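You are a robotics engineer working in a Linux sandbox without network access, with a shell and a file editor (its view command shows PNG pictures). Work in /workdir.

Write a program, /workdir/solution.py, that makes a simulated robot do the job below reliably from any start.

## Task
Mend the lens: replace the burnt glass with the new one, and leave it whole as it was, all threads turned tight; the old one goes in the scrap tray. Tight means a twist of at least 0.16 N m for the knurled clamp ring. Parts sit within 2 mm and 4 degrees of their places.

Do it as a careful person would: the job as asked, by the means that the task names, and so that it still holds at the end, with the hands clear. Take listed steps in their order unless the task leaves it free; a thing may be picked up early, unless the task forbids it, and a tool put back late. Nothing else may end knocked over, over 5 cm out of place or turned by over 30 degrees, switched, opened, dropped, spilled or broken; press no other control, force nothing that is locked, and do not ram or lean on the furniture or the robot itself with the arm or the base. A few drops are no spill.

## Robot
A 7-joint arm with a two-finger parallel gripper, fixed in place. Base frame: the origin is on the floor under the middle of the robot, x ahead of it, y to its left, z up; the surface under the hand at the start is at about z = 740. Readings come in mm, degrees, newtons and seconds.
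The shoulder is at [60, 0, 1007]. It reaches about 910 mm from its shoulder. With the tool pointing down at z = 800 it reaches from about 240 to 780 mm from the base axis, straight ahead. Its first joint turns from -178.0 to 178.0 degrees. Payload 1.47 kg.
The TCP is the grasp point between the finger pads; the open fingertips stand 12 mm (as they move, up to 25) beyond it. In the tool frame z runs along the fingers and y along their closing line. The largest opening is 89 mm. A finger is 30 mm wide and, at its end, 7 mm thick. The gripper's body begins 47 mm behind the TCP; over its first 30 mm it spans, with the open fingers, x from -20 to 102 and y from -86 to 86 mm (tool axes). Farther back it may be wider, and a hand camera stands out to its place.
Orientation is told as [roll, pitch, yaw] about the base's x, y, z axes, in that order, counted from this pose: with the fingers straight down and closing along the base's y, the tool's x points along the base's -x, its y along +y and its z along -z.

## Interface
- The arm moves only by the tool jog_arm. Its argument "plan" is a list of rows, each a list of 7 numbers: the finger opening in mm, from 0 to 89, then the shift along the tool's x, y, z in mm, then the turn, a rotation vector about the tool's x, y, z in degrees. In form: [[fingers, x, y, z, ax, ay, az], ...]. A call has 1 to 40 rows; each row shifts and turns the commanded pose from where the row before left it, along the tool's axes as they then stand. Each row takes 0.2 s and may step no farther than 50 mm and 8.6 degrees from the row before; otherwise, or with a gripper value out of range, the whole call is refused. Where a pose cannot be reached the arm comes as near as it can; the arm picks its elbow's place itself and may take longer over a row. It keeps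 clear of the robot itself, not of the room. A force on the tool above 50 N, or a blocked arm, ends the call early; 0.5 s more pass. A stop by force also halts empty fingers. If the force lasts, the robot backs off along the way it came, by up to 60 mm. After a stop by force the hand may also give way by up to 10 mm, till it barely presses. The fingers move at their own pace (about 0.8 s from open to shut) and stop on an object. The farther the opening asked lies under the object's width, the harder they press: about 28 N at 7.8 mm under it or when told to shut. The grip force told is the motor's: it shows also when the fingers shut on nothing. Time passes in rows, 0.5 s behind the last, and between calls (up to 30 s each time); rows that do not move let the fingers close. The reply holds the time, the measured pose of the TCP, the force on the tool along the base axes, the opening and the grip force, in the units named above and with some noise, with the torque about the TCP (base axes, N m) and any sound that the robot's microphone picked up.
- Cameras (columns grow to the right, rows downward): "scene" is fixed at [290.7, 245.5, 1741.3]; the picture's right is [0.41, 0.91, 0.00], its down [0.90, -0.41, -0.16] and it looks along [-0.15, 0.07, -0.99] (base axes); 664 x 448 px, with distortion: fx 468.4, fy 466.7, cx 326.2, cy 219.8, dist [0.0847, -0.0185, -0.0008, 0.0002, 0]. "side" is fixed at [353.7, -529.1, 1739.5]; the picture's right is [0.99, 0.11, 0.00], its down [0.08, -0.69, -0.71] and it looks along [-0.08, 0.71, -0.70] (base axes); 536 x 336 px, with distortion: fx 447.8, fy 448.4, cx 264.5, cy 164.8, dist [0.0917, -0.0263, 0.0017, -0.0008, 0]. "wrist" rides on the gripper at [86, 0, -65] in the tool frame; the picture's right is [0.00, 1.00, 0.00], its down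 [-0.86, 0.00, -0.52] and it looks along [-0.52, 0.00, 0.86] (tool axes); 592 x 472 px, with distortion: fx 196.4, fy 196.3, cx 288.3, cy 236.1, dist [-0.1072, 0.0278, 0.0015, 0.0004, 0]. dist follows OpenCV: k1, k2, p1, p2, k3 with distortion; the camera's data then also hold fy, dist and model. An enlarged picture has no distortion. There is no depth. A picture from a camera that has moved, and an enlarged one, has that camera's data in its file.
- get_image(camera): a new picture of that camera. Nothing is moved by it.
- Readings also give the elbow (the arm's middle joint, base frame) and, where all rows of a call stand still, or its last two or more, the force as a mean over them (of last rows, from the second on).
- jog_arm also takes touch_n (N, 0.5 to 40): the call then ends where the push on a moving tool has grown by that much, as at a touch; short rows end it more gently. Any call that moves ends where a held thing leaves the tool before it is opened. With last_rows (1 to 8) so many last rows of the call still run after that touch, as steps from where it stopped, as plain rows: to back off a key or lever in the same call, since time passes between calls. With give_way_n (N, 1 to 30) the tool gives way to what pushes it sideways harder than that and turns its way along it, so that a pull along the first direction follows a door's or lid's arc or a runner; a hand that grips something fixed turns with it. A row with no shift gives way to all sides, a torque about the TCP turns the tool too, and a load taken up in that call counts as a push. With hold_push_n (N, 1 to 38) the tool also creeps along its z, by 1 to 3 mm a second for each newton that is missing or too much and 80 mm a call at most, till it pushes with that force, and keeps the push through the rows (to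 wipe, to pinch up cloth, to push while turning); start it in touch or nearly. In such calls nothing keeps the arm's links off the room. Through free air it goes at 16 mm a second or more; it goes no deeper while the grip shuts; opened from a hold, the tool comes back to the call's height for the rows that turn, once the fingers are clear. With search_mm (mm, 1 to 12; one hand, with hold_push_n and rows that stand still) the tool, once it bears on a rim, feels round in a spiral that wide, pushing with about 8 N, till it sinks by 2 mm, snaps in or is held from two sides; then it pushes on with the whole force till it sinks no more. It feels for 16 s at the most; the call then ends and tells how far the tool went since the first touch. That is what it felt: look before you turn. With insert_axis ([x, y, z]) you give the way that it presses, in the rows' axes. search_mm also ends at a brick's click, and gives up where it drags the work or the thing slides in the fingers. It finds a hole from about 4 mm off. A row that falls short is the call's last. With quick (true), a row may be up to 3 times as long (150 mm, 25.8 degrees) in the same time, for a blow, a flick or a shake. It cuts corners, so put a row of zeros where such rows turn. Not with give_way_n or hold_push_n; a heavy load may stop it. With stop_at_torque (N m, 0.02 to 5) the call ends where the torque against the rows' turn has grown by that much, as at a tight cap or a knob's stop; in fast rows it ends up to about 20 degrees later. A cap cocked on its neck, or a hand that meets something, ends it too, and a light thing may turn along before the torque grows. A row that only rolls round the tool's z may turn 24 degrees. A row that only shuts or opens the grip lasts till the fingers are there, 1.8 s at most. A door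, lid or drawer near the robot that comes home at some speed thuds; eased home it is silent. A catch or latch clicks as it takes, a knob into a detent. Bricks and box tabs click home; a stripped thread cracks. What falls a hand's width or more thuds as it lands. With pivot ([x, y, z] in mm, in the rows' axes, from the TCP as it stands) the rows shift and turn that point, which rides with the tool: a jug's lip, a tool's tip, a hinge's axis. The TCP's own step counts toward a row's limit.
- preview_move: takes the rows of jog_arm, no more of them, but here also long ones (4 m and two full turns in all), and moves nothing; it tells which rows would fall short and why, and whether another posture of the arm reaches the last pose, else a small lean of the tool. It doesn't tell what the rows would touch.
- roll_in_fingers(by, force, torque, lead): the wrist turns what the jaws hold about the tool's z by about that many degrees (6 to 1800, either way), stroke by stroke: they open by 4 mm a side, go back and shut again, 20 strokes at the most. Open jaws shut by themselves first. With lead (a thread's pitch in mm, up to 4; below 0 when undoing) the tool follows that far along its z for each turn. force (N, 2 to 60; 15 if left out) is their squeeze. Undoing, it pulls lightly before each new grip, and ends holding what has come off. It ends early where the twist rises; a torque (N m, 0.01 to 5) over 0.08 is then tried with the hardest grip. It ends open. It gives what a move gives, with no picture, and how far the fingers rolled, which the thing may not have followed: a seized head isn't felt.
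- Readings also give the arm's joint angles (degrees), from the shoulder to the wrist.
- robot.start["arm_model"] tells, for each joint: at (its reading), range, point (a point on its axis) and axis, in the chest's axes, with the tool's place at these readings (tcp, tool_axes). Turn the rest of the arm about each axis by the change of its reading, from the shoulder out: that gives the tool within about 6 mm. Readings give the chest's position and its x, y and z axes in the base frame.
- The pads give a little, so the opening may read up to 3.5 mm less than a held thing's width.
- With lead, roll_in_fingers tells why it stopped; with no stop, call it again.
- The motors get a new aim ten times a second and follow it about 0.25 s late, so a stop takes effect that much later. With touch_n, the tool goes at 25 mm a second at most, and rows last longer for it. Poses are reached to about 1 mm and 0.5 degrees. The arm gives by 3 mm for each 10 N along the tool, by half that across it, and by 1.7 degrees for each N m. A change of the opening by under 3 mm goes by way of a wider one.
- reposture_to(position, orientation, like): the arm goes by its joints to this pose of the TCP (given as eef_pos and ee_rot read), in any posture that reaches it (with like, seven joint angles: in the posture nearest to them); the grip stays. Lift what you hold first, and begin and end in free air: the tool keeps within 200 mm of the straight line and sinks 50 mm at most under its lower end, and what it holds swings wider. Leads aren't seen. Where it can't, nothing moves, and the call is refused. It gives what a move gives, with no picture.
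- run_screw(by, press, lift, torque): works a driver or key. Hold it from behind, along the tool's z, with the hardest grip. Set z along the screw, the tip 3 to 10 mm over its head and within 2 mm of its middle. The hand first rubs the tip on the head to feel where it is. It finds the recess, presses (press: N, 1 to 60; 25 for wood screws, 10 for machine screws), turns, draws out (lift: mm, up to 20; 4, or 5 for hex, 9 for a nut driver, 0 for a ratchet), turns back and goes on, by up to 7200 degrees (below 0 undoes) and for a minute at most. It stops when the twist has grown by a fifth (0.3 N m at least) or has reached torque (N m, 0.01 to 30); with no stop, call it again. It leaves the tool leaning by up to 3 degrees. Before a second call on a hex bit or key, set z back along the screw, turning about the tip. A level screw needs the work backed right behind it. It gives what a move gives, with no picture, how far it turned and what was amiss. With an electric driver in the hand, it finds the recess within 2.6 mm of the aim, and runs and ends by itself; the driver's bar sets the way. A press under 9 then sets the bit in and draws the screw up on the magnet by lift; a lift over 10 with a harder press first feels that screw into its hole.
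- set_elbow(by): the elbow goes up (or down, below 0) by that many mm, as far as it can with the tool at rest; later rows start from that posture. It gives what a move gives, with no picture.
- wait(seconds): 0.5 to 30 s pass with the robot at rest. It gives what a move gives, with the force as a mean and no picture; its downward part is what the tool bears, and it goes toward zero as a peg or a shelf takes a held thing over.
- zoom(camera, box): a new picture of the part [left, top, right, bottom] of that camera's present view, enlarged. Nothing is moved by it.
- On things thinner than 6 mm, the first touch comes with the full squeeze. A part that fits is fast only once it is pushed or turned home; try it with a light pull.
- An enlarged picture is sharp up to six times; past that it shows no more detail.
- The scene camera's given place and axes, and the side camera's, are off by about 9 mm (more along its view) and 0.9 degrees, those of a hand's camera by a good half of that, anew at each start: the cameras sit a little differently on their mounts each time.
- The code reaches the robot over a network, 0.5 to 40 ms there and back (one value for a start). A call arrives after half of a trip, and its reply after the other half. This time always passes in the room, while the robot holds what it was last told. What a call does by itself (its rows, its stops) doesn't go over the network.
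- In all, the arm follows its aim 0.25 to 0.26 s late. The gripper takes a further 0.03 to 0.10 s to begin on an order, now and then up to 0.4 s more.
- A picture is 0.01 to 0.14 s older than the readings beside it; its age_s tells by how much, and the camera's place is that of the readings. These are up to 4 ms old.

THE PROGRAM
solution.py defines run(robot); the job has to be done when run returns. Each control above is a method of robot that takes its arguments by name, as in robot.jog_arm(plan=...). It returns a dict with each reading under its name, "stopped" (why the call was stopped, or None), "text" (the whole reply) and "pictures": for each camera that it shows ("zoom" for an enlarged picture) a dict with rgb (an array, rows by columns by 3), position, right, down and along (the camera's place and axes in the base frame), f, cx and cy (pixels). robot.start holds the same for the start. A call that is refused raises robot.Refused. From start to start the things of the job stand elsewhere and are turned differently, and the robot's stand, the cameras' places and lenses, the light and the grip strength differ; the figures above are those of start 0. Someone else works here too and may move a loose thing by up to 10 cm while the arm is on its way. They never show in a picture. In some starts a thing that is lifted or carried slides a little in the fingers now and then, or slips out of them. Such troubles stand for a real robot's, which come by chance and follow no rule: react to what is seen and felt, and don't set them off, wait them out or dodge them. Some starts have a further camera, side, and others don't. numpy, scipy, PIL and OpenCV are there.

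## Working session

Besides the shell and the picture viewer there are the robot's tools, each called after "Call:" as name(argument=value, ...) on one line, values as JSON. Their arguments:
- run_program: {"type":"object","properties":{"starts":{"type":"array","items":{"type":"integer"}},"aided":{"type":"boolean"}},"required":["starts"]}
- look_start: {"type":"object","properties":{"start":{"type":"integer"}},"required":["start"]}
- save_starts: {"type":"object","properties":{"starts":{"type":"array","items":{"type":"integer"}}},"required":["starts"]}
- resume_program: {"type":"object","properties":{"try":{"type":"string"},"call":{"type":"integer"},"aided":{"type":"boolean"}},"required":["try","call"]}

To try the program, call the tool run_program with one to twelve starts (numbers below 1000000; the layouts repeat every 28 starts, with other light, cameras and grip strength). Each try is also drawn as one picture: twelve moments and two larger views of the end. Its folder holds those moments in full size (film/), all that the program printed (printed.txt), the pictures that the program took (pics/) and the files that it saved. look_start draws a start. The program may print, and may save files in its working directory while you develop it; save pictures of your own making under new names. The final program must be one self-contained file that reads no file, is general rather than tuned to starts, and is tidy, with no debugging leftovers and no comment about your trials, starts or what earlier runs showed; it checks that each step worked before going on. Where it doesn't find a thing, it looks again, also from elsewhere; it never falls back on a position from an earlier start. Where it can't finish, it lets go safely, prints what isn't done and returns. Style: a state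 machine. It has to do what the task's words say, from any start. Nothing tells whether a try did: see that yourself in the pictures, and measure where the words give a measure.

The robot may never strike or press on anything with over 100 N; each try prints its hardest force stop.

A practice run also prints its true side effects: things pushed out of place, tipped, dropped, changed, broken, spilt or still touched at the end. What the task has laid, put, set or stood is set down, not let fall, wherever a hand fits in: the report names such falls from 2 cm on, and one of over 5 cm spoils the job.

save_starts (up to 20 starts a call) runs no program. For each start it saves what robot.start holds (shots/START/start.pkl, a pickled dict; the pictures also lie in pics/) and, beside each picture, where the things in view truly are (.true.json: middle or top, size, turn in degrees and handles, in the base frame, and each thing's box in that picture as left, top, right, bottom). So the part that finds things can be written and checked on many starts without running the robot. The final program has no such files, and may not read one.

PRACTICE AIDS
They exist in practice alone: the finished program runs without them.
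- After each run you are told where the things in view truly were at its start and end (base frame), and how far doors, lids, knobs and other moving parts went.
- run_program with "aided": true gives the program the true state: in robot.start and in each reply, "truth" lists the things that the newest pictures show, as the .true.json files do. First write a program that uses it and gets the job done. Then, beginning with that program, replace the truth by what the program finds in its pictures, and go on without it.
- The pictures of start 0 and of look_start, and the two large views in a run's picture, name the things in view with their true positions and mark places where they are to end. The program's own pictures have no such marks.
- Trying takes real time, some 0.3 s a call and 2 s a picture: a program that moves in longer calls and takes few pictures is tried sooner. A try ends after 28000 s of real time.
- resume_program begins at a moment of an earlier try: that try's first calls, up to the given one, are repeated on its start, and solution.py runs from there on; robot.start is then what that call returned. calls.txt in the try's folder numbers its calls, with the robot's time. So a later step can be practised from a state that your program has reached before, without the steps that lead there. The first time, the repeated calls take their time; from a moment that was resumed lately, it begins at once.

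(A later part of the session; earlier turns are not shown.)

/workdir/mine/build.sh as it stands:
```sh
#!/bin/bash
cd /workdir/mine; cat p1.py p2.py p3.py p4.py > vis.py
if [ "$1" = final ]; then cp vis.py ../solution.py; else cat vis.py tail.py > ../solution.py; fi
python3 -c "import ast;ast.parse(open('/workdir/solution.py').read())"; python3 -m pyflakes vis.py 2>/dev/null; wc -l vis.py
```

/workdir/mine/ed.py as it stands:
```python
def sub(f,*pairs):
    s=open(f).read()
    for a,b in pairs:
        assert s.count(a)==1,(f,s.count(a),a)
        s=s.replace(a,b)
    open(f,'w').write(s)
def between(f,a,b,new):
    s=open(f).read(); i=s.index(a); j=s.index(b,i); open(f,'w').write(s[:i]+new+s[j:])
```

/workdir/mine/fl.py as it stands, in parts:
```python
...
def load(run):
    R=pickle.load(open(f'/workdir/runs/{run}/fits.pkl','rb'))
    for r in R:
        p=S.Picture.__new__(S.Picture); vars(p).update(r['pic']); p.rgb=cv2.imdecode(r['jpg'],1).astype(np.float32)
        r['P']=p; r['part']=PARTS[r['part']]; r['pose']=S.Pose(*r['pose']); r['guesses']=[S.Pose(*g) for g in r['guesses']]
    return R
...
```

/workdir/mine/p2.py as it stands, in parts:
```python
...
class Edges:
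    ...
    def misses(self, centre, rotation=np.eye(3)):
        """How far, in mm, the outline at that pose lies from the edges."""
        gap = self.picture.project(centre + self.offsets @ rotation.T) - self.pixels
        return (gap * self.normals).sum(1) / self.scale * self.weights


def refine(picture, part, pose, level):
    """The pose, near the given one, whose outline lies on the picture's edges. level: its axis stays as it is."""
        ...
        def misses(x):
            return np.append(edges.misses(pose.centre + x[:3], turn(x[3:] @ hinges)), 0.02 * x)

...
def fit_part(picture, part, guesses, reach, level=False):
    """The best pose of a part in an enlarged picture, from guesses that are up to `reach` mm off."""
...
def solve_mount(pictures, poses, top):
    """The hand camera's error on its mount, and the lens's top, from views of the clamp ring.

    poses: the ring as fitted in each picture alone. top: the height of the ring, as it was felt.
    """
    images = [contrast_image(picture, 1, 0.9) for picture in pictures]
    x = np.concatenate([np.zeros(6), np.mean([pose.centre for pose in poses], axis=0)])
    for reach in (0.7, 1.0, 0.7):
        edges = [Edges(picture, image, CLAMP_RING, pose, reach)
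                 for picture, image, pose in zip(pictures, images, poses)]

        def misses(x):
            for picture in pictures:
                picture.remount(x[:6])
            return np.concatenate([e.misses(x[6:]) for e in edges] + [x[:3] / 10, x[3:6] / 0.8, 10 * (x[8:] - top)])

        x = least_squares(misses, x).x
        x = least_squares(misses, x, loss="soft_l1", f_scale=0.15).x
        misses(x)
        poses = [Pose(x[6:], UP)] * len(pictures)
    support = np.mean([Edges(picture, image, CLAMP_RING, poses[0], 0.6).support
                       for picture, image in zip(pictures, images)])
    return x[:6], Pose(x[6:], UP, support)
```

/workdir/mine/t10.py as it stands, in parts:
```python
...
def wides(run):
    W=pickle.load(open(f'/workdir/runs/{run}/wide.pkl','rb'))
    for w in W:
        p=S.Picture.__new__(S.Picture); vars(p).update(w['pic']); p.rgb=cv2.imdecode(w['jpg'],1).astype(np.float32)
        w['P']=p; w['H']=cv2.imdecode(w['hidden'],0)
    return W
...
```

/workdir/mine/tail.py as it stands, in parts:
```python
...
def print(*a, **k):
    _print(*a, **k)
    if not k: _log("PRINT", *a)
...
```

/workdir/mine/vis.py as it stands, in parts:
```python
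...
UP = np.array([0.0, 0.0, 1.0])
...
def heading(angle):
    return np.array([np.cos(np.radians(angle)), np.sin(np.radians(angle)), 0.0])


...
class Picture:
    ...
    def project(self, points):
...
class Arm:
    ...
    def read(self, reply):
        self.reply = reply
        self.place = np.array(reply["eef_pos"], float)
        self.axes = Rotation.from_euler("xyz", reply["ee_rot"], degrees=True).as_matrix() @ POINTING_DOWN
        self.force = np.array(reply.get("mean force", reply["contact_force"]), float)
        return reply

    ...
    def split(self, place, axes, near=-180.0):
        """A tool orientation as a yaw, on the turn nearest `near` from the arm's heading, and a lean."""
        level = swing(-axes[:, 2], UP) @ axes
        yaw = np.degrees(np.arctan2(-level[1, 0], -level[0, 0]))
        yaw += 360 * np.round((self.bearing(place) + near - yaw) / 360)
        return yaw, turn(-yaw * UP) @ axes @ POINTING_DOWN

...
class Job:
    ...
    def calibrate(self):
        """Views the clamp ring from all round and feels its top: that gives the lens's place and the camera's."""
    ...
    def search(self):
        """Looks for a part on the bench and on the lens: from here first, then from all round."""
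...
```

```bash
cd /workdir/mine && python3 sm.py 026 | cut -c1-330; sed -n '/STATE approach burnt/,/PRINT The burnt glass is laid/p' ../runs/026_start120/log.txt | cut -c1-250
```

```text
026_start112 [I] [U] [A] [A] [L] [L] [S] inspect | off 0.5 0.1 0.0 | Mz 0.25 | F 5.8 | odd -1.1,5.1,1° 
026_start113 [I] [U] [A] approach [A] approach grasp carry carry set_down check [L] [L] [S] inspect | off 0.5 0.1 0.1 | Mz 0.27 | F 4.4 | odd 1.2,15.5,-10° -1.0,15.9,10° -0.3,14.9,10° 
026_start114 [I] [U] [A] [A] [L] [L] [S] inspect | off 0.3 0.2 0.3 | Mz 0.25 | F 4.3 | odd 
026_start115 [I] [U] [A] [A] [L] [L] [S] inspect | off 0.5 0.2 0.4 | Mz 0.25 | F 4.1 | odd 
026_start116 [I] [U] [A] [A] [L] [L] [S] inspect | off 0.6 0.4 0.1 | Mz 0.26 | F 4.6 | odd 
026_start117 [I] [U] [A] [A] approach grasp carry carry set_down check approach grasp carry SLIP search [L] [L] [S] inspect | off 0.5 0.6 0.2 | Mz 0.25 | F 5.5 | odd 0.5,15.6,-10° 0.5,15.3,-10° 
026_start118 [I] [U] [A] approach grasp carry carry carry set_down check [L] [L] [S] inspect | off 0.4 0.7 0.4 | Mz 0.25 | F 4.0 | odd -0.4,-1.2,5° 
026_start119 [I] [U] [A] [A] [L] [L] [S] inspect | off 0.7 0.4 0.1 | Mz 0.3 | F 6.3 | odd 0.8,7.7,0° 
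026_start120 [I] [U] [A] approach grasp carry set_down carry set_down check approach [L] [L] [S] inspect | off 0.3 0.3 1.0 | Mz 0.25 | F 8.2 | odd -0.3,20.9,18° 0.1,-0.9,5° 
026_start121 [I] [U] [A] [A] [L] [L] [S] inspect | off 0.6 0.5 0.3 | Mz 0.24 | F 4.6 | odd 
026_start122 [I] [U] [A] approach grasp carry SLIP search [A] [L] approach [L] [S] inspect | off 0.5 0.3 0.1 | Mz 0.24 | F 5.9 | odd 
026_start97 [I] [U] [A] [A] approach search [L] [L] [S] inspect | off 0.2 0.6 0.2 | Mz 0.24 | F 9.1 | odd 
STATE approach burnt glass TRAY cpu 24
  109 jog_ {'rows': 15, 'g': 60.0, 'd': [-27.8, 148.1, -64.9, -0.1, -0.3, 0.0]} t232.6 p[365.3, 407.6, 876.0] r[0.2, 0.2, 2.9] F[-0.1, 0.59, 0.49] Mz0.02 w59.9 g0.0 j7 -148.7 
  110 zoom {'camera': 'wrist', 'box': [207, 200, 351, 314]}
    FIT burnt glass top [363.35 407.57 821.02] tilt 0.4 sup 0.85 like True dguess [-1.3  0.6  0.1] cpu 0.1 err [-0.6  0.6 -0.5] ttilt 0
STATE grasp burnt glass TRAY cpu 25
  111 jog_ {'touch_n': 4.0, 'rows': 6, 'g': 60.0, 'd': [2.1, -0.2, 23.7, -0.1, -0.4, -0.0]} t236.2 p[363.6, 406.9, 852.2] r[0.2, -0.3, 2.9] F[0.7, -0.3, -1.0] Mz0.02 w59.9 g0.0 j7 -149.6 
  112 jog_ {'touch_n': 4.0, 'rows': 4, 'g': 60.0, 'd': [0.3, 0.5, 13.4, -0.1, 0.1, 0.0]} t237.5 p[362.4, 407.5, 838.3] r[0.2, -0.3, 2.9] F[0.5, -0.2, 0.0] Mz0.03 w59.9 g0.1 j7 -150.4 
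  113 jog_ {'rows': 1, 'g': 60.0, 'd': [-0.9, -0.1, -0.5, -0.1, 0.1, 0.0]} t238.3 p[363.3, 407.6, 839.4] r[0.2, -0.3, 2.9] F[0.5, 0.2, -0.1] Mz-0.03 w59.9 g0.0 j7 -150.4 
  114 jog_ {'rows': 4, 'g': 0.0, 'd': [0.0, 0.0, 0.0, 0.0, 0.0, 0.0]} t240.0 p[363.6, 407.4, 839.6] r[0.2, -0.2, 2.8] F[-0.92, -2.08, 2.2] Mz0.03 w45.9 g27.4 j7 -150.4 
  115 jog_ {'touch_n': 7.0, 'rows': 9, 'g': 0.0, 'd': [-0.0, 0.0, -8.0, 0.0, 0.0, 0.0]} t242.4 p[363.3, 407.8, 848.0] r[0.5, -0.2, 2.9] F[-0.8, 1.1, -0.3] Mz0.01 w45.9 g27.5 j7 -149.7 
      TRUTH burnt glass [364.0, 407.0, 814.0] -> [364.0, 408.0, 822.0] tilt 0 yaw -45.0
STATE carry burnt glass TRAY cpu 26
  116 jog_ {'rows': 22, 'g': 0.0, 'd': [-201.0, -15.0, 32.3, 0.8, -0.2, 135.0]} t247.4 p[470.7, 174.4, 815.6] r[-0.1, 0.1, -131.9] F[-0.13, 0.19, 0.0] Mz0.0 w45.9 g27.4 j7 -62.6 
      TRUTH burnt glass [364.0, 408.0, 822.0] -> [470.0, 174.0, 790.0] tilt 0 yaw -180.0
  117 get_image {'camera': 'wrist'}
  118 zoom {'camera': 'wrist', 'box': [183, 218, 373, 370]}
    FIT burnt glass top [470.23 174.36 797.11] tilt 0.3 sup 0.80 like True dguess [-0.8 -0.2  0.1] cpu 0.3 err [ 0.2  0.4 -0.4] ttilt 0
    BENCH ('plate', ([365.0, 407.0], 39.0)) ('card', ([533.0, 483.0], 42.0)) ('tray', ([471.0, 175.0], 121.5)) ('pad', ([241.0, 523.0], 40.5))
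    HOLD [-0.38 -0.3  18.49] [-0.002  0.001 -1.   ] target [470.6 175.  758.9]
STATE set_down burnt glass TRAY cpu 28
  119 jog_ {'rows': 1, 'g': 0.0, 'd': [0.8, -0.2, 0.0, -0.2, -0.2, 0.0]} t250.0 p[470.8, 175.6, 814.6] r[0.2, -0.3, -131.8] F[-0.5, -0.8, -0.1] Mz-0.02 w45.9 g27.5 j7 -62.1 
  120 jog_ {'touch_n': 4.0, 'rows': 11, 'g': 0.0, 'd': [0.0, 0.5, 32.2, 0.1, 0.2, 0.1]} t252.9 p[470.7, 176.2, 785.6] r[0.0, -0.2, -132.1] F[0.2, -1.3, -1.1] Mz0.0 w45.9 g27.9 j7 -63.7 stopped in row 11: the force on the tool changed by as much as wa
      TRUTH burnt glass [470.0, 175.0, 789.0] -> [469.0, 174.0, 760.0] tilt 25 yaw 176.0
      TRUTH scrap tray [495.0, 185.0, 752.0] -> [492.0, 183.0, 752.0] tilt 0 yaw -52.0
STATE carry burnt glass TRAY cpu 28
  121 jog_ {'rows': 5, 'g': 0.0, 'd': [-0.6, 1.0, -29.8, -0.1, 0.1, 0.0]} t254.5 p[472.2, 175.3, 816.0] r[0.0, -0.1, -132.1] F[0.05, 0.23, -0.46] Mz-0.01 w45.9 g27.3 j7 -61.4 
      TRUTH burnt glass [469.0, 174.0, 760.0] -> [470.0, 173.0, 791.0] tilt 25 yaw 176.0
  122 get_image {'camera': 'wrist'}
  123 zoom {'camera': 'wrist', 'box': [183, 219, 373, 371]}
    FIT burnt glass top [471.71 175.29 795.12] tilt 18.6 sup 0.59 like True dguess [ 0.   0.1 -2.4] cpu 0.7 err [-0.1  0.8 -3. ] ttilt 25
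    BENCH ('plate', ([365.0, 407.0], 39.0)) ('card', ([533.0, 483.0], 42.0)) ('tray', ([471.0, 175.0], 121.5)) ('pad', ([241.0, 523.0], 40.5))
    HOLD [-0.3  -0.36 20.88] [ 0.313  0.049 -0.948] target [470.6 175.  758.9]
STATE set_down burnt glass TRAY cpu 31
  124 jog_ {'rows': 3, 'g': 0.0, 'd': [-7.5, -1.6, -0.8, -2.8, 18.4, 0.0]} t258.0 p[464.5, 170.1, 815.6] r[2.9, 18.5, -131.7] F[-0.8, -0.8, -0.5] Mz0.02 w45.9 g27.8 j7 -80.4 
      TRUTH burnt glass [470.0, 173.0, 791.0] -> [469.0, 173.0, 791.0] tilt 6 yaw 178.0
  125 jog_ {'touch_n': 4.0, 'rows': 11, 'g': 0.0, 'd': [-8.6, -0.9, 30.6, -0.0, -0.2, -0.1]} t260.8 p[466.9, 169.3, 783.9] r[3.0, 18.4, -131.6] F[0.1, 0.1, -0.2] Mz0.0 w45.9 g27.4 j7 -86.9 
      TRUTH burnt glass [469.0, 173.0, 791.0] -> [472.0, 173.0, 759.0] tilt 7 yaw 178.0
  126 jog_ {'touch_n': 3.0, 'rows': 13, 'g': 0.0, 'd': [-3.8, -0.6, 11.4, 0.0, 0.0, 0.0]} t263.1 p[467.1, 170.3, 778.2] r[3.0, 18.3, -131.6] F[0.3, 0.5, -1.0] Mz0.02 w45.7 g27.9 j7 -88.0 stopped in row 9: the force on the tool changed by as much as w
      TRUTH burnt glass [472.0, 173.0, 759.0] -> [472.0, 174.0, 753.0] tilt 2 yaw 178.0
  127 jog_ {'rows': 2, 'g': 60.0, 'd': [0.0, 0.0, 0.0, 0.0, 0.0, 0.0]} t264.2 p[465.8, 169.9, 778.1] r[3.0, 18.3, -131.6] F[-0.08, -0.31, 0.12] Mz-0.01 w59.6 g0.0 j7 -88.0 
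      TRUTH burnt glass [472.0, 174.0, 753.0] -> [472.0, 173.0, 751.0] tilt 0 yaw 178.0
  128 jog_ {'rows': 6, 'g': 60.0, 'd': [-0.0, -0.0, -38.5, 0.0, 0.0, 0.0]} t265.9 p[456.7, 162.2, 815.0] r[3.0, 18.3, -131.6] F[1.0, 0.6, -0.6] Mz0.02 w59.6 g0.0 j7 -80.5 
STATE check burnt glass TRAY cpu 31
  129 zoom {'camera': 'wrist', 'box': [211, 201, 349, 311]}
    FIT burnt glass top [472.07 173.59 758.46] tilt 2.0 sup 0.85 like True dguess [ 0.3 -0.9  0.2] cpu 0.1 err [-0.2  0.7 -0. ] ttilt 0
PRINT The burnt glass is laid in the scrap tray.
```

```bash
cd /workdir/mine && cat t10.py | head -40; grep -n "BENCH" ../runs/026_start120/log.txt | cut -c1-200; for r in ../runs/026_start*; do echo $r $(grep -m1 -o "('tray', ([^)]*)" $r/log.txt) ; done
```

```text
import sys,glob,os,pickle; sys.path.insert(0,'.')
import numpy as np, cv2, vis as S
def wides(run):
    W=pickle.load(open(f'/workdir/runs/{run}/wide.pkl','rb'))
    for w in W:
        p=S.Picture.__new__(S.Picture); vars(p).update(w['pic']); p.rgb=cv2.imdecode(w['jpg'],1).astype(np.float32)
        w['P']=p; w['H']=cv2.imdecode(w['hidden'],0)
    return W
if __name__=='__main__':
  for d in sorted(sum([glob.glob('/workdir/runs/%s*/wide.pkl'%a) for a in sys.argv[1:]],[])):
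    run=d.split('/')[-2]; W=[w for w in wides(run) if w['lens'] is not None]
    b=S.Bench(W[0]['lens']+95*S.UP); out=[]
    for w in W[:3]:
        b.update(w['P'],w['H']); T=w['truth'].get('new glass')
        c=b.spot_part(S.NEW_GLASS,w['P'],w['H'])
        out.append([int(np.linalg.norm(p[:2]-T['centre'][:2])) for p in c])
    print(run,out)
39:    BENCH ('plate', ([365.0, 407.0], 39.0)) ('card', ([533.0, 483.0], 42.0)) ('tray', ([479.0, 167.0], 123.0)) ('pad', ([245.0, 517.0], 39.0))
105:    BENCH ('plate', ([365.0, 407.0], 39.0)) ('card', ([533.0, 483.0], 42.0)) ('tray', ([473.0, 173.0], 123.0)) ('pad', ([241.0, 523.0], 40.5))
142:    BENCH ('plate', ([365.0, 407.0], 39.0)) ('card', ([533.0, 483.0], 42.0)) ('tray', ([471.0, 175.0], 121.5)) ('pad', ([241.0, 523.0], 40.5))
173:    BENCH ('plate', ([365.0, 407.0], 39.0)) ('card', ([533.0, 483.0], 42.0)) ('tray', ([471.0, 175.0], 121.5)) ('pad', ([241.0, 523.0], 40.5))
186:    BENCH ('plate', ([365.0, 407.0], 39.0)) ('card', ([533.0, 483.0], 42.0)) ('tray', ([471.0, 175.0], 121.5)) ('pad', ([241.0, 523.0], 40.5))
227:    BENCH ('plate', ([365.0, 407.0], 39.0)) ('card', ([533.0, 483.0], 42.0)) ('tray', ([471.0, 175.0], 121.5)) ('pad', ([241.0, 523.0], 40.5))
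263:    BENCH ('plate', ([365.0, 407.0], 39.0)) ('card', ([533.0, 483.0], 42.0)) ('tray', ([471.0, 175.0], 121.5)) ('pad', ([241.0, 523.0], 40.5))
308:    BENCH ('plate', ([365.0, 407.0], 39.0)) ('card', ([533.0, 483.0], 42.0)) ('tray', ([471.0, 175.0], 121.5)) ('pad', ([241.0, 523.0], 40.5))
../runs/026_start112 ('tray', ([380.0, 176.0], 154.5)
../runs/026_start113 ('tray', ([275.0, 269.0], 132.0)
../runs/026_start114 ('tray', ([375.0, 388.0], 160.5)
../runs/026_start115 ('tray', ([449.0, 413.0], 106.5)
../runs/026_start116 ('tray', ([396.0, 176.0], 160.5)
../runs/026_start117 ('tray', ([504.0, 201.0], 123.0)
../runs/026_start118 ('tray', ([677.0, 398.0], 120.0)
../runs/026_start119 ('tray', ([596.0, 419.0], 124.5)
../runs/026_start120 ('tray', ([479.0, 167.0], 123.0)
../runs/026_start121 ('tray', ([526.0, 289.0], 148.5)
../runs/026_start122 ('tray', ([425.0, 330.0], 123.0)
../runs/026_start97 ('tray', ([372.0, 274.0], 133.5)
```

```bash
cd /workdir/mine && grep -h "  LENS" ../runs/026_start*/log.txt; sed -n 1,40p ../runs/026_start120/log.txt | cut -c1-220; python3 - <<'E'
from t10 import *
W=wides('026_start120')
ims=[]
for w in W[:6]:
    im=w['P'].rgb.astype(np.uint8)[...,::-1].copy()
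    T=w['truth']
    if w['lens'] is not None:
        for mid,ang,col in (((495,185),128,(0,255,0)),((471,175),121.5,(255,0,0))):
            for z in (765,):
                c=np.array([[ *(np.array(mid)+a*65*S.heading(ang)[:2]+b*50*S.heading(ang+90)[:2]),z] for a,b in ((1,1),(1,-1),(-1,-1),(-1,1))])
                cv2.polylines(im,[w['P'].project(c).round().astype(np.int32)],True,col,1)
    cv2.putText(im,str(w['n']),(5,20),0,0.7,(0,255,255),2)
    ims.append(im)
while len(ims)<6: ims.append(0*ims[0])
cv2.imwrite('a.png',np.vstack([np.hstack(ims[:3]),np.hstack(ims[3:6])]))
E
```

```text
    LENS [258.06 442.   740.  ] mount [  4.43   1.03 -11.06  -0.08   0.27   0.09]
    LENS [222.85 477.27 739.8 ] mount [-3.77 -2.02  0.63 -0.21 -0.4   0.01]
    LENS [293.35 547.92 740.  ] mount [-1.65 -3.1   3.56 -0.12  0.26  0.02]
    LENS [328.69 583.43 740.  ] mount [ 1.78 -4.26 -5.7   0.18 -0.04 -0.56]
    LENS [258.24 441.94 740.2 ] mount [ 1.31 -4.4   3.01 -0.38  0.02 -0.02]
    LENS [364.2  406.54 740.  ] mount [-2.81 -6.46  4.69 -0.13 -0.14 -0.09]
    LENS [434.86 547.91 740.1 ] mount [-2.5  -4.26  2.24  0.07  0.1   0.16]
    LENS [364.39 618.83 739.8 ] mount [-1.79  2.87  3.6  -0.03 -0.16 -0.13]
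    LENS [364.64 407.01 739.9 ] mount [14.07 -7.18  6.54  0.31 -2.67  4.72]
    LENS [293.56 477.34 740.  ] mount [-4.46  2.38 -0.75 -0.06 -0.14 -0.03]
    LENS [293.44 547.99 740.  ] mount [ 1.   -5.4  -1.26 -0.04 -0.1  -0.05]
    LENS [257.95 441.9  740.3 ] mount [ 0.47 -0.32 -9.92 -0.03 -0.31 -0.03]
STATE find_lens clamp ring ASIDE cpu 2
  1 jog_ {'rows': 10, 'g': 89.0, 'd': [33.3, 292.8, 30.1, 0.0, 0.0, -22.0]} t6.3 p[303.3, 313.0, 1034.0] r[0.0, 0.2, 21.9] F[0.9, 0.1, 0.2] Mz-0.01 w88.7 g0.2 j7 -134.0 
  2 get_image {'camera': 'wrist'}
  3 zoom {'camera': 'wrist', 'box': [272, 201, 371, 280]}
    FIT clamp ring top [371.43 403.95 843.93] tilt 0.7 sup 0.86 like True dguess [3.7 3.6 8.9] cpu 0.2 err [ 7.6 -2.9  8.9] ttilt 0
STATE calibrate clamp ring ASIDE cpu 8
  4 jog_ {'rows': 9, 'g': 89.0, 'd': [-92.8, 56.6, 98.8, 0.0, -0.2, -0.6]} t10.9 p[367.7, 399.7, 936.3] r[0.2, -0.2, 22.5] F[0.8, 0.4, 0.0] Mz-0.02 w88.7 g0.0 j7 -161.1 
  5 zoom {'camera': 'wrist', 'box': [223, 166, 353, 270]}
    FIT clamp ring top [370.46 402.71 844.87] tilt 0.0 sup 0.81 like True dguess [ 2.8  2.4 21.9] cpu 0.4 err [ 6.5 -4.3  9.9] ttilt 0
  6 jog_ {'rows': 4, 'g': 89.0, 'd': [-0.1, 0.5, 56.3, 0.2, 0.2, 0.0]} t12.6 p[366.4, 399.2, 876.5] r[-0.2, -0.1, 22.5] F[-0.4, -0.5, 0.2] Mz-0.01 w88.7 g0.1 j7 -165.4 
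  7 zoom {'camera': 'wrist', 'box': [201, 185, 377, 326]}
    FIT clamp ring top [369.42 403.18 845.32] tilt 0.0 sup 0.84 like True dguess [ 1.7  2.8 22.3] cpu 0.3 err [ 5.4 -3.8 10.3] ttilt 0
  8 jog_ {'rows': 12, 'g': 89.0, 'd': [-0.9, 1.3, -3.5, -0.1, 0.2, 80.0]} t16.0 p[370.1, 400.3, 882.7] r[-0.1, 0.0, -57.6] F[-0.1, 0.2, -1.2] Mz0.01 w88.7 g0.0 j7 -94.0 
  9 zoom {'camera': 'wrist', 'box': [199, 179, 371, 316]}
    FIT clamp ring top [361.23 399.54 844.77] tilt 0.0 sup 0.84 like True dguess [-6.5 -0.8 21.8] cpu 0.4 err [-2.8 -7.5  9.8] ttilt 0
  10 jog_ {'rows': 12, 'g': 89.0, 'd': [-0.1, -2.2, 2.7, -0.1, 0.1, 79.9]} t19.4 p[366.1, 399.4, 881.2] r[0.0, 0.3, -137.5] F[-0.1, -0.4, 0.2] Mz0.01 w88.7 g0.1 j7 -23.0 
  11 zoom {'camera': 'wrist', 'box': [202, 179, 375, 318]}
    FIT clamp ring top [357.05 408.29 844.84] tilt 0.0 sup 0.77 like True dguess [-10.6   8.   21.8] cpu 0.4 err [-7.   1.3  9.8] ttilt 0
  12 jog_ {'rows': 4, 'g': 89.0, 'd': [2.0, 0.4, -48.8, -0.0, -0.3, 0.0]} t21.2 p[370.0, 400.3, 931.0] r[0.0, -0.3, -137.5] F[-0.4, 0.7, -0.3] Mz0.03 w88.7 g0.1 j7 -20.9 
  13 zoom {'camera': 'wrist', 'box': [219, 168, 353, 275]}
    FIT clamp ring top [356.41 407.64 844.11] tilt 0.0 sup 0.76 like True dguess [-11.3   7.3  21.1] cpu 0.3 err [-7.6  0.6  9.1] ttilt 0
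  14 jog_ {'rows': 12, 'g': 89.0, 'd': [-2.0, -0.3, 51.0, 0.2, 0.3, 80.0]} t24.4 p[367.1, 401.0, 880.7] r[0.0, 0.0, 142.3] F[-0.5, -0.5, -0.1] Mz0.02 w88.7 g0.2 j7 50.9 
  15 zoom {'camera': 'wrist', 'box': [201, 180, 375, 319]}
    FIT clamp ring top [364.5  413.9  845.09] tilt 0.0 sup 0.85 like True dguess [-3.2 13.6 22.1] cpu 0.3 err [ 0.5  6.9 10.1] ttilt 0
  16 jog_ {'rows': 2, 'g': 46.0, 'd': [0.0, 0.0, 0.0, 0.0, 0.0, 0.0]} t26.1 p[367.1, 401.0, 880.7] r[0.0, -0.1, 142.3] F[-0.06, 0.17, -0.03] Mz0.01 w46.2 g0.1 j7 50.9 
  17 jog_ {'rows': 1, 'g': 46.0, 'd': [-6.1, -1.5, -1.9, -0.0, 0.0, 0.0]} t26.8 p[361.7, 406.4, 881.9] r[0.0, 0.0, 142.3] F[-0.1, -0.3, -0.5] Mz-0.03 w46.2 g0.1 j7 51.8 
  18 jog_ {'rows': 1, 'g': 46.0, 'd': [1.5, -0.5, -0.7, -0.0, -0.1, -0.0]} t27.6 p[362.9, 405.2, 881.8] r[0.0, -0.1, 142.3] F[0.2, -0.3, 0.3] Mz0.02 w46.2 g0.1 j7 51.7 
  19 jog_ {'touch_n': 3.0, 'rows': 28, 'g': 46.0, 'd': [0.0, 0.0, 27.2, 0.0, 0.0, 0.0]} t33.4 p[363.3, 405.4, 858.7] r[0.0, -0.1, 142.3] F[-0.3, 0.5, 1.0] Mz0.02 w46.2 g0.1 j7 50.7 stopped in row 26: the force on the too
  20 jog_ {'rows': 1, 'g': 46.0, 'd': [-0.0, 0.0, -4.0, -0.0, 0.0, 0.0]} t34.1 p[363.8, 405.6, 862.1] r[0.0, -0.1, 142.3] F[0.8, 0.0, -1.2] Mz0.02 w46.2 g0.1 j7 50.8 
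  21 jog_ {'touch_n': 3.0, 'rows': 8, 'g': 46.0, 'd': [0.0, 0.0, 7.5, 0.0, 0.0, 0.0]} t36.0 p[363.3, 405.5, 858.6] r[0.0, -0.1, 142.3] F[0.2, -0.1, 1.1] Mz0.02 w46.2 g0.0 j7 50.7 stopped in row 7: the force on the tool c
  22 jog_ {'rows': 1, 'g': 46.0, 'd': [-0.0, 0.0, -25.0, -0.0, 0.0, 0.0]} t36.7 p[363.4, 404.6, 883.8] r[0.0, 0.0, 142.3] F[-0.5, 0.3, -0.6] Mz0.02 w46.2 g0.2 j7 51.6 
  23 jog_ {'rows': 2, 'g': 89.0, 'd': [0.0, 0.0, 0.0, 0.0, 0.0, 0.0]} t38.0 p[363.9, 404.4, 884.0] r[0.0, -0.1, 142.3] F[0.06, 0.14, 0.03] Mz0.0 w88.9 g0.0 j7 51.6 
    LENS [364.64 407.01 739.9 ] mount [14.07 -7.18  6.54  0.31 -2.67  4.72]
STATE survey clamp ring ASIDE cpu 10
  24 jog_ {'rows': 34, 'g': 89.0, 'd': [-34.0, -18.2, -140.9, -0.2, 0.1, -245.0]} t45.8 p[303.9, 328.1, 1023.0] r[-0.1, 0.0, 27.2] F[0.27, -0.17, 0.08] Mz0.0 w88.9 g0.0 j7 -172.2 
  25 get_image {'camera': 'wrist'}
  26 zoom {'camera': 'wrist', 'box': [397, 84, 496, 163]}
    FIT new glass top [118.62 532.87 754.24] tilt 0.7 sup 0.92 like True dguess [-0.   3.9 -0.7] cpu 0.3 err [16.6 18.9 -0.3] ttilt 0
    BENCH ('plate', ([365.0, 407.0], 39.0)) ('card', ([533.0, 483.0], 42.0)) ('tray', ([479.0, 167.0], 123.0)) ('pad', ([245.0, 517.0], 39.0))
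STATE approach clamp ring ASIDE cpu 15
```

View /workdir/mine/a.png

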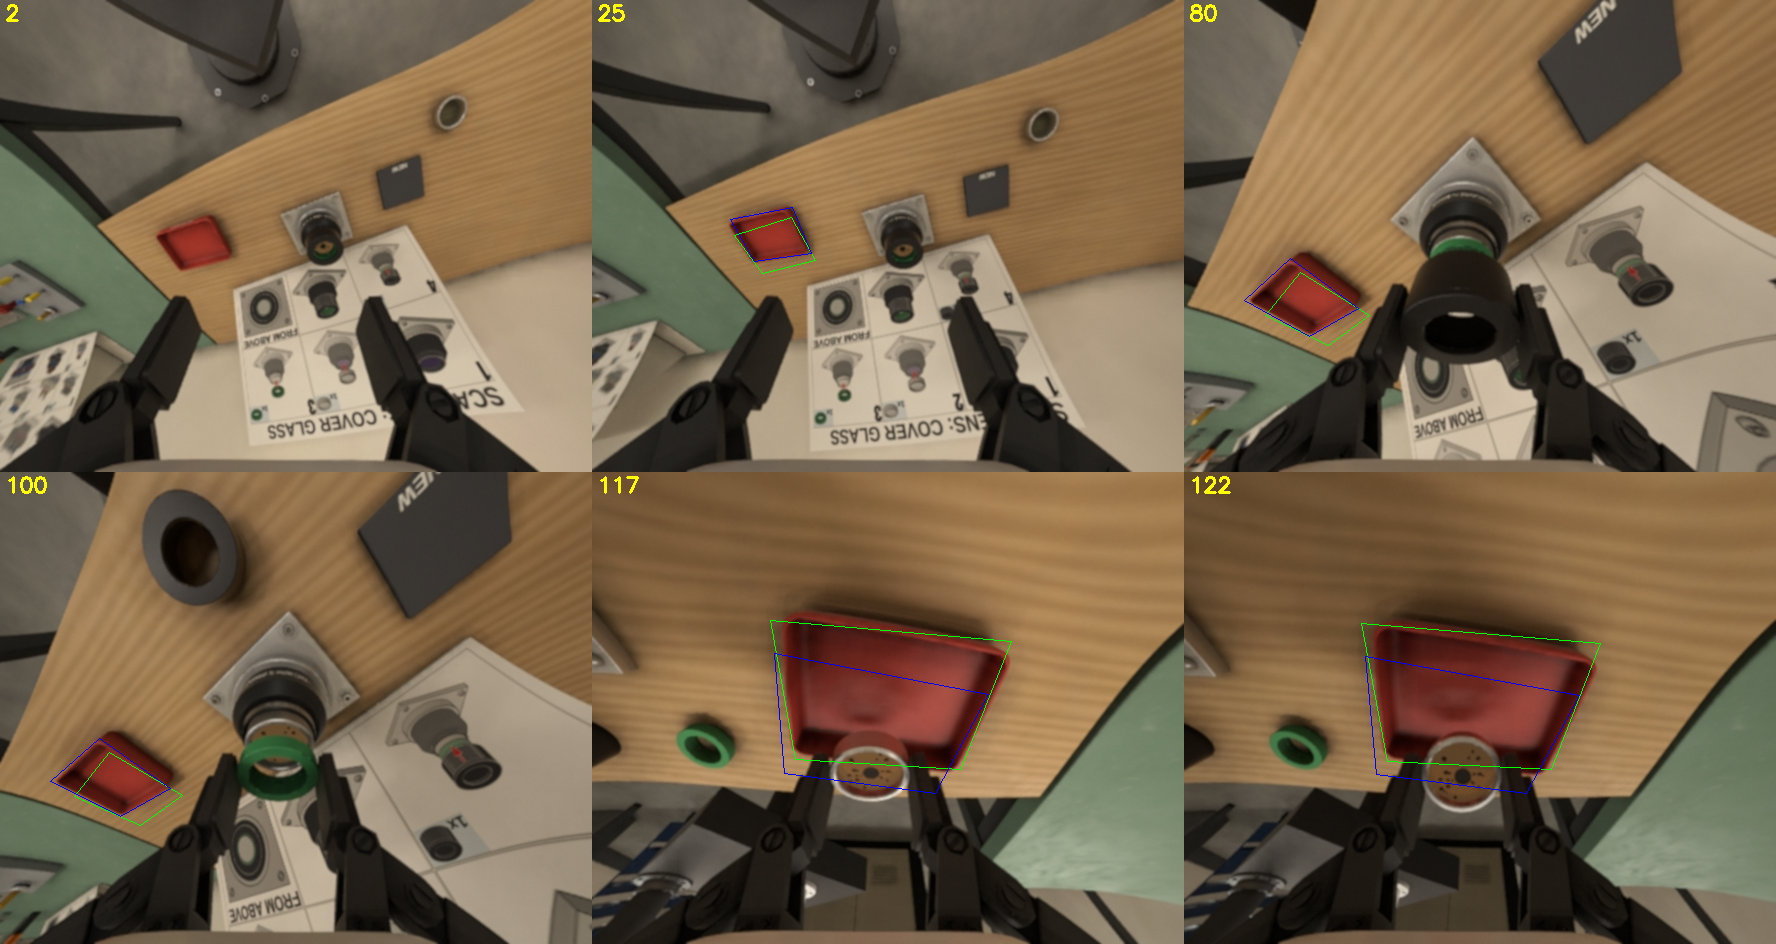

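```bash
cd /workdir/mine && cat fl.py | head -30; cat ../runs/026_start120/pics/002_zoom.json; echo; python3 - <<'E'
import fl, glob, json, numpy as np, vis as S
for run in ('026_start120','026_start119'):
    R=fl.load(run); J=sorted(glob.glob(f'/workdir/runs/{run}/pics/*_zoom.json'))
    for r,j in list(zip(R,J))[:8]:
        d=json.load(open(j)); 
        print(run,r['n'],j[-13:],np.round(np.array(d['position'])-r['pic']['given_place'],2),d.get('age_s'),np.round(r['tcp'][0],1))
E
```

```text
import sys,pickle; sys.path.insert(0,'/workdir/mine')
import numpy as np, cv2, vis as S, devlib as D
PARTS={p.name:p for p in (S.NEW_GLASS,S.OLD_GLASS,S.THRUST_RING,S.CLAMP_RING)}
def load(run):
    R=pickle.load(open(f'/workdir/runs/{run}/fits.pkl','rb'))
    for r in R:
        p=S.Picture.__new__(S.Picture); vars(p).update(r['pic']); p.rgb=cv2.imdecode(r['jpg'],1).astype(np.float32)
        r['P']=p; r['part']=PARTS[r['part']]; r['pose']=S.Pose(*r['pose']); r['guesses']=[S.Pose(*g) for g in r['guesses']]
    return R
def show(R,out='/workdir/mine/a.png',cols=4,w=370,h=295):
    ims=[]
    for r in R:
        im=D.draw(S,r['P'],r['part'],r['pose']); cv2.putText(im,f"{r['n']} {r['part'].name} {r['pose'].support:.2f}",(5,25),0,0.8,(0,255,255),2); ims.append(im)
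    D.grid(ims,cols,out,w,h)
if __name__=='__main__':
    R=load(sys.argv[1]); ns=[int(x) for x in sys.argv[2:]]
    show([r for r in R if not ns or r['n'] in ns][:20])

026_start120 3 004_zoom.json [-1.13  0.49  0.05] 0.093 [ 303.3  313.  1034. ]
026_start120 5 006_zoom.json [-0.98  0.43 -0.22] 0.082 [367.7 399.7 936.3]
026_start120 7 009_zoom.json [-1.07  0.12  0.04] 0.101 [366.4 399.2 876.5]
026_start120 9 011_zoom.json [-0.84  0.44  0.03] 0.08 [370.1 400.3 882.7]
026_start120 11 014_zoom.json [-1.04  0.45  0.3 ] 0.088 [366.1 399.4 881.2]
026_start120 13 016_zoom.json [-1.32  0.25 -0.1 ] 0.094 [370.  400.3 931. ]
026_start120 15 019_zoom.json [-0.92  0.18 -0.07] 0.093 [367.1 401.  880.7]
026_start120 26 032_zoom.json [-0.95  0.41  0.08] 0.105 [ 303.9  328.1 1023. ]
026_start119 3 004_zoom.json [-1.19 -1.33 -0.24] 0.024 [ 307.8  513.3 1034.6]
026_start119 5 006_zoom.json [-0.84 -1.18  0.23] 0.043 [356.1 615.  934.6]
026_start119 7 009_zoom.json [-0.74 -1.03  0.26] 0.02 [356.8 614.3 880.6]
026_start119 9 011_zoom.json [-0.7  -0.88  0.23] 0.023 [357.  614.5 880.3]
026_start119 11 014_zoom.json [-0.78 -0.74 -0.19] 0.043 [355.9 614.1 879.8]
026_start119 13 016_zoom.json [-0.67 -1.21 -0.07] 0.04 [356.5 615.5 930.2]
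026_start119 15 018_zoom.json [-0.79 -0.87 -0.31] 0.043 [356.2 613.7 879.3]
026_start119 25 031_zoom.json [-0.4  -0.91  0.04] 0.034 [ 319.5  528.  1026.1]cat: ../runs/026_start120/pics/002_zoom.json: No such file or directory
```

```bash
cd /workdir/mine && python3 - <<'E'
from ed import *
sub('p2.py',('''    poses: the ring as fitted in each picture alone. top: the height of the ring, as it was felt.
    """
''','''    poses: the ring as fitted in each picture alone. top: the height of the ring, as it was felt.
    A round thing seen from above cannot show a turn of the camera about the upright, so none is allowed.
    """
    upright = UP @ pictures[0].given_axes
'''),
('''            return np.concatenate([e.misses(x[6:]) for e in edges] + [x[:3] / 10, x[3:6] / 0.8, 10 * (x[8:] - top)])
''','''            priors = [x[:3] / 10, x[3:6] / 0.8, [100 * x[3:6] @ upright, 10 * (x[8] - top)]]
            return np.concatenate([e.misses(x[6:]) for e in edges] + priors)
'''))
E
./build.sh; cat > t13.py <<'E'
import fl, glob, re, sys, numpy as np, vis as S
from multiprocessing import Pool
def one(d):
    run=d.split('/')[-2]; log=open(d.replace('fits.pkl','log.txt')).read()
    m=re.search(r'LENS \[(.*?)\] mount \[(.*?)\]',log)
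    if not m: return run
    lens=np.array(m[1].split(),float); old=np.array(m[2].split(),float)
    n0=int(re.search(r'STATE calibrate.*\n\s+(\d+)',log)[1])
    R=[r for r in fl.load(run) if r['n']>n0 and r['part'] is S.CLAMP_RING][:6]
    P=[r['P'] for r in R]
    mount,pose=S.solve_mount(P,[r['pose'] for r in R],lens[2]+95)
    res=[S.refine(p,S.CLAMP_RING,S.fit_part(p,S.CLAMP_RING,[pose],3,level=True),True).centre-pose.centre for p in P]
    return f"{run} old {old} new {mount.round(2)} dlens {(pose.centre-lens-[0,0,95]).round(2)} sup {pose.support:.2f} res {[round(float(np.linalg.norm(r)),1) for r in res]}"
if __name__=='__main__':
    with Pool(4) as p:
        for l in p.imap(one,sorted(sum([glob.glob('/workdir/runs/%s*/fits.pkl'%a) for a in sys.argv[1:]],[]))): print(l)
E
python3 t13.py 026 022 015 014
```

```text
1533 vis.py
014_start37 old [-2.45  0.    0.72 -0.58 -0.11 -0.91] new [-1.37 -0.04  0.73 -0.59 -0.49 -0.29] dlens [ 0.09 -0.13  0.  ] sup 0.82 res [0.4, 0.1, 0.2, 0.2, 0.2, 0.3]
014_start38 old [ 1.36 -0.83 -7.18  0.11 -0.31 -0.03] new [ 1.13 -0.84 -7.18  0.11 -0.23 -0.14] dlens [-0.02  0.01  0.  ] sup 0.82 res [0.3, 0.2, 0.1, 0.1, 0.1, 0.2]
014_start39 old [ 4.07 -4.48  5.77  0.09 -0.36 -0.07] new [ 3.89 -4.47  5.78  0.1  -0.3  -0.18] dlens [-0.02  0.01  0.  ] sup 0.83 res [0.4, 0.1, 0.1, 0.3, 0.1, 0.1]
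014_start40 old [ 2.38 -6.75  8.67 -0.14  0.1  -0.24] new [ 2.76 -6.76  8.65 -0.14 -0.02 -0.01] dlens [ 0.01  0.03 -0.  ] sup 0.83 res [0.2, 0.1, 0.2, 0.3, 0.3, 0.3]
014_start41 old [ 3.45  0.74 -7.97  0.11  0.12 -0.53] new [ 4.25  0.76 -8.02  0.11 -0.14 -0.08] dlens [ 0.09  0.   -0.  ] sup 0.84 res [0.4, 0.1, 0.1, 0.1, 0.3, 0.2]
014_start56 old [-1.34 -6.51  4.46  0.14  0.66  0.08] new [-0.89 -6.49  4.44  0.15  0.5   0.31] dlens [0.03 0.01 0.  ] sup 0.83 res [0.4, 0.1, 0.1, 0.2, 0.2, 0.2]
014_start57 old [ 1.08 -6.06 -7.25  0.12  0.41  0.06] new [ 1.38 -6.09 -7.24  0.11  0.31  0.19] dlens [0.01 0.01 0.  ] sup 0.83 res [0.5, 0.3, 0.3, 0.1, 0.1, 0.1]
014_start58 old [ 0.14  0.26 -6.64 -0.03 -0.05  0.14] new [-0.07  0.2  -6.63 -0.05  0.02  0.01] dlens [-0.02  0.02 -0.  ] sup 0.84 res [0.4, 0.2, 0.0, 0.2, 0.1, 0.1]
014_start59 old [-2.39  2.53  2.43 -0.56  0.23  0.21] new [-2.49  2.51  2.41 -0.56  0.26  0.16] dlens [-0.01  0.02 -0.  ] sup 0.84 res [0.5, 0.3, 0.2, 0.1, 0.3, 0.2]
014_start60 old [ 1.03 -3.71 -4.16 -0.36 -0.27 -0.03] new [ 0.85 -3.71 -4.16 -0.35 -0.21 -0.13] dlens [-0.    0.01 -0.  ] sup 0.85 res [0.4, 0.2, 0.1, 0.1, 0.1, 0.2]
014_start61 old [ 0.32 -2.6   1.76  0.26 -0.13 -0.4 ] new [ 0.72 -2.59  1.76  0.27 -0.26 -0.16] dlens [0. 0. 0.] sup 0.81 res [0.5, 0.5, 0.1, 0.3, 0.3, 0.3]
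014_start62 old [3.83 3.42 0.43 0.55 0.15 0.02] new [3.93 3.42 0.43 0.55 0.11 0.07] dlens [0.01 0.   0.  ] sup 0.87 res [0.3, 0.0, 0.1, 0.2, 0.2, 0.1]
015_start63 old [-0.66 -9.12  1.12 -0.19  0.16  0.02] new [-0.58 -9.11  1.12 -0.18  0.14  0.08] dlens [ 0.01  0.   -0.  ] sup 0.80 res [0.2, 0.1, 0.1, 0.2, 0.3, 0.3]
015_start64 old [-1.07 -2.74 11.72  0.08  0.08  0.06] new [-1.08 -2.73 11.72  0.08  0.09  0.06] dlens [ 0.  0. -0.] sup 0.86 res [0.3, 0.2, 0.1, 0.0, 0.5, 0.1]
015_start65 old [ 3.13 -0.89  2.99  0.13  0.25  0.26] new [ 2.99 -0.88  2.98  0.13  0.29  0.18] dlens [-0.01  0.01  0.  ] sup 0.86 res [0.3, 0.1, 0.1, 0.2, 0.2, 0.1]
015_start66 old [ 2.99 -2.77 -8.79  0.13 -0.16 -0.02] new [ 2.9  -2.74 -8.79  0.14 -0.13 -0.08] dlens [-0. -0.  0.] sup 0.81 res [0.4, 0.3, 0.2, 0.3, 0.1, 0.1]
015_start67 old [  1.75  -1.92 -12.52  -0.22   0.18   0.19] new [  1.62  -1.92 -12.53  -0.22   0.22   0.13] dlens [-0.01 -0.    0.  ] sup 0.81 res [0.2, 0.2, 0.2, 0.3, 0.1, 0.0]
015_start68 old [ 2.18 -1.32 -4.6   0.31  0.29  0.07] new [ 2.35 -1.31 -4.59  0.31  0.24  0.15] dlens [0.01 0.01 0.  ] sup 0.80 res [0.6, 0.1, 0.1, 0.3, 0.1, 0.1]
015_start69 old [-1.81 -1.75 12.88  0.08 -0.2  -0.04] new [-1.94 -1.71 12.88  0.09 -0.15 -0.09] dlens [ 0. -0.  0.] sup 0.86 res [0.4, 0.1, 0.1, 0.3, 0.2, 0.2]
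015_start84 old [-0.39  0.02  4.25 -0.31  0.13  0.14] new [-0.46  0.01  4.26 -0.31  0.16  0.09] dlens [-0.01  0.01  0.  ] sup 0.82 res [0.6, 0.1, 0.1, 0.2, 0.2, 0.1]
015_start85 old [ 0.52 -4.96  1.94 -0.08  0.21  0.13] new [ 0.5  -4.95  1.94 -0.08  0.22  0.13] dlens [-0.  0.  0.] sup 0.83 res [0.3, 0.3, 0.1, 0.1, 0.2, 0.1]
015_start86 old [ 3.74  5.04 -4.68  0.5   0.11 -0.05] new [ 3.91  5.05 -4.66  0.5   0.05  0.03] dlens [ 0.02 -0.   -0.  ] sup 0.83 res [0.4, 0.2, 0.1, 0.3, 0.1, 0.3]
015_start87 old [-0.87  1.47 -0.12  0.32  0.61  0.17] new [-0.62  1.51 -0.13  0.33  0.52  0.32] dlens [ 0.03 -0.01 -0.  ] sup 0.85 res [0.3, 0.1, 0.1, 0.2, 0.2, 0.1]
015_start88 old [-1.82 -1.3   6.62 -0.01 -0.34  0.01] new [-2.05 -1.26  6.64 -0.   -0.26 -0.16] dlens [0.   0.01 0.  ] sup 0.82 res [0.4, 0.2, 0.1, 0.2, 0.3, 0.1]
022_start89 old [-0.23 -1.12  0.69 -0.09  0.24  0.09] new [-0.15 -1.1   0.71 -0.08  0.21  0.13] dlens [ 0.   -0.01 -0.  ] sup 0.78 res [0.7, 0.3, 0.2, 0.2, 0.1, 0.2]
022_start90 old [ 3.18 -0.48  2.4   0.12 -0.12  0.21] new [ 2.83 -0.49  2.39  0.13  0.01  0.  ] dlens [-0.04  0.02  0.  ] sup 0.84 res [0.4, 0.1, 0.2, 0.1, 0.3, 0.2]
022_start91 old [ 2.06  0.92  3.36  0.28 -0.06  0.01] new [ 2.01  0.92  3.36  0.28 -0.04 -0.03] dlens [-0. -0.  0.] sup 0.81 res [0.5, 0.3, 0.1, 0.4, 0.1, 0.2]
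022_start92 old [ 1.26 -0.44 -1.07 -0.18  0.28  0.09] new [ 1.37 -0.42 -1.08 -0.18  0.24  0.14] dlens [ 0.01 -0.01 -0.  ] sup 0.82 res [0.4, 0.2, 0.2, 0.1, 0.4, 0.1]
026_start112 old [  4.43   1.03 -11.06  -0.08   0.27   0.09] new [  4.53   1.05 -11.06  -0.08   0.23   0.14] dlens [ 0.02 -0.   -0.  ] sup 0.85 res [0.3, 0.1, 0.2, 0.1, 0.2, 0.1]
026_start113 old [-3.77 -2.02  0.63 -0.21 -0.4   0.01] new [-4.13 -2.01  0.64 -0.21 -0.28 -0.17] dlens [-0.03  0.03 -0.  ] sup 0.84 res [0.1, 0.2, 0.2, 0.2, 0.3, 0.1]
026_start114 old [-1.65 -3.1   3.56 -0.12  0.26  0.02] new [-1.45 -3.1   3.56 -0.11  0.19  0.11] dlens [ 0.01 -0.01  0.  ] sup 0.75 res [0.7, 0.2, 0.1, 0.2, 0.4, 0.0]
026_start115 old [ 1.78 -4.26 -5.7   0.18 -0.04 -0.56] new [ 2.54 -4.25 -5.7   0.18 -0.28 -0.17] dlens [ 0.03  0.01 -0.  ] sup 0.81 res [0.2, 0.2, 0.1, 0.1, 0.1, 0.1]
026_start116 old [ 1.31 -4.4   3.01 -0.38  0.02 -0.02] new [ 1.36 -4.39  3.02 -0.38  0.    0.  ] dlens [0. 0. 0.] sup 0.82 res [0.1, 0.2, 0.2, 0.1, 0.2, 0.2]
026_start117 old [-2.81 -6.46  4.69 -0.13 -0.14 -0.09] new [-2.8  -6.46  4.69 -0.12 -0.14 -0.09] dlens [-0. -0.  0.] sup 0.83 res [0.4, 0.1, 0.1, 0.1, 0.4, 0.1]
026_start118 old [-2.5  -4.26  2.24  0.07  0.1   0.16] new [-2.62 -4.25  2.25  0.07  0.14  0.09] dlens [-0.01  0.    0.  ] sup 0.81 res [0.8, 0.2, 0.1, 0.2, 0.1, 0.2]
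026_start119 old [-1.79  2.87  3.6  -0.03 -0.16 -0.13] new [-1.76  2.88  3.61 -0.03 -0.17 -0.11] dlens [-0.   -0.01 -0.  ] sup 0.85 res [0.4, 0.2, 0.1, 0.2, 0.3, 0.2]
026_start120 old [14.07 -7.18  6.54  0.31 -2.67  4.72] new [ 6.05 -8.    5.97  0.32 -0.02 -0.01] dlens [-0.64 -0.36 -0.  ] sup 0.74 res [0.1, 0.9, 0.3, 0.3, 0.3, 0.2]
026_start121 old [-4.46  2.38 -0.75 -0.06 -0.14 -0.03] new [-4.52  2.36 -0.74 -0.07 -0.13 -0.08] dlens [-0.01  0.01 -0.  ] sup 0.84 res [0.4, 0.4, 0.2, 0.1, 0.1, 0.1]
026_start122 old [ 1.   -5.4  -1.26 -0.04 -0.1  -0.05] new [ 0.99 -5.42 -1.26 -0.04 -0.1  -0.06] dlens [ 0.   -0.01 -0.  ] sup 0.82 res [0.2, 0.1, 0.3, 0.1, 0.3, 0.2]
026_start97 old [ 0.47 -0.32 -9.92 -0.03 -0.31 -0.03] new [ 0.25 -0.33 -9.92 -0.03 -0.24 -0.14] dlens [-0.02  0.01  0.  ] sup 0.82 res [0.4, 0.2, 0.1, 0.4, 0.1, 0.4]
```

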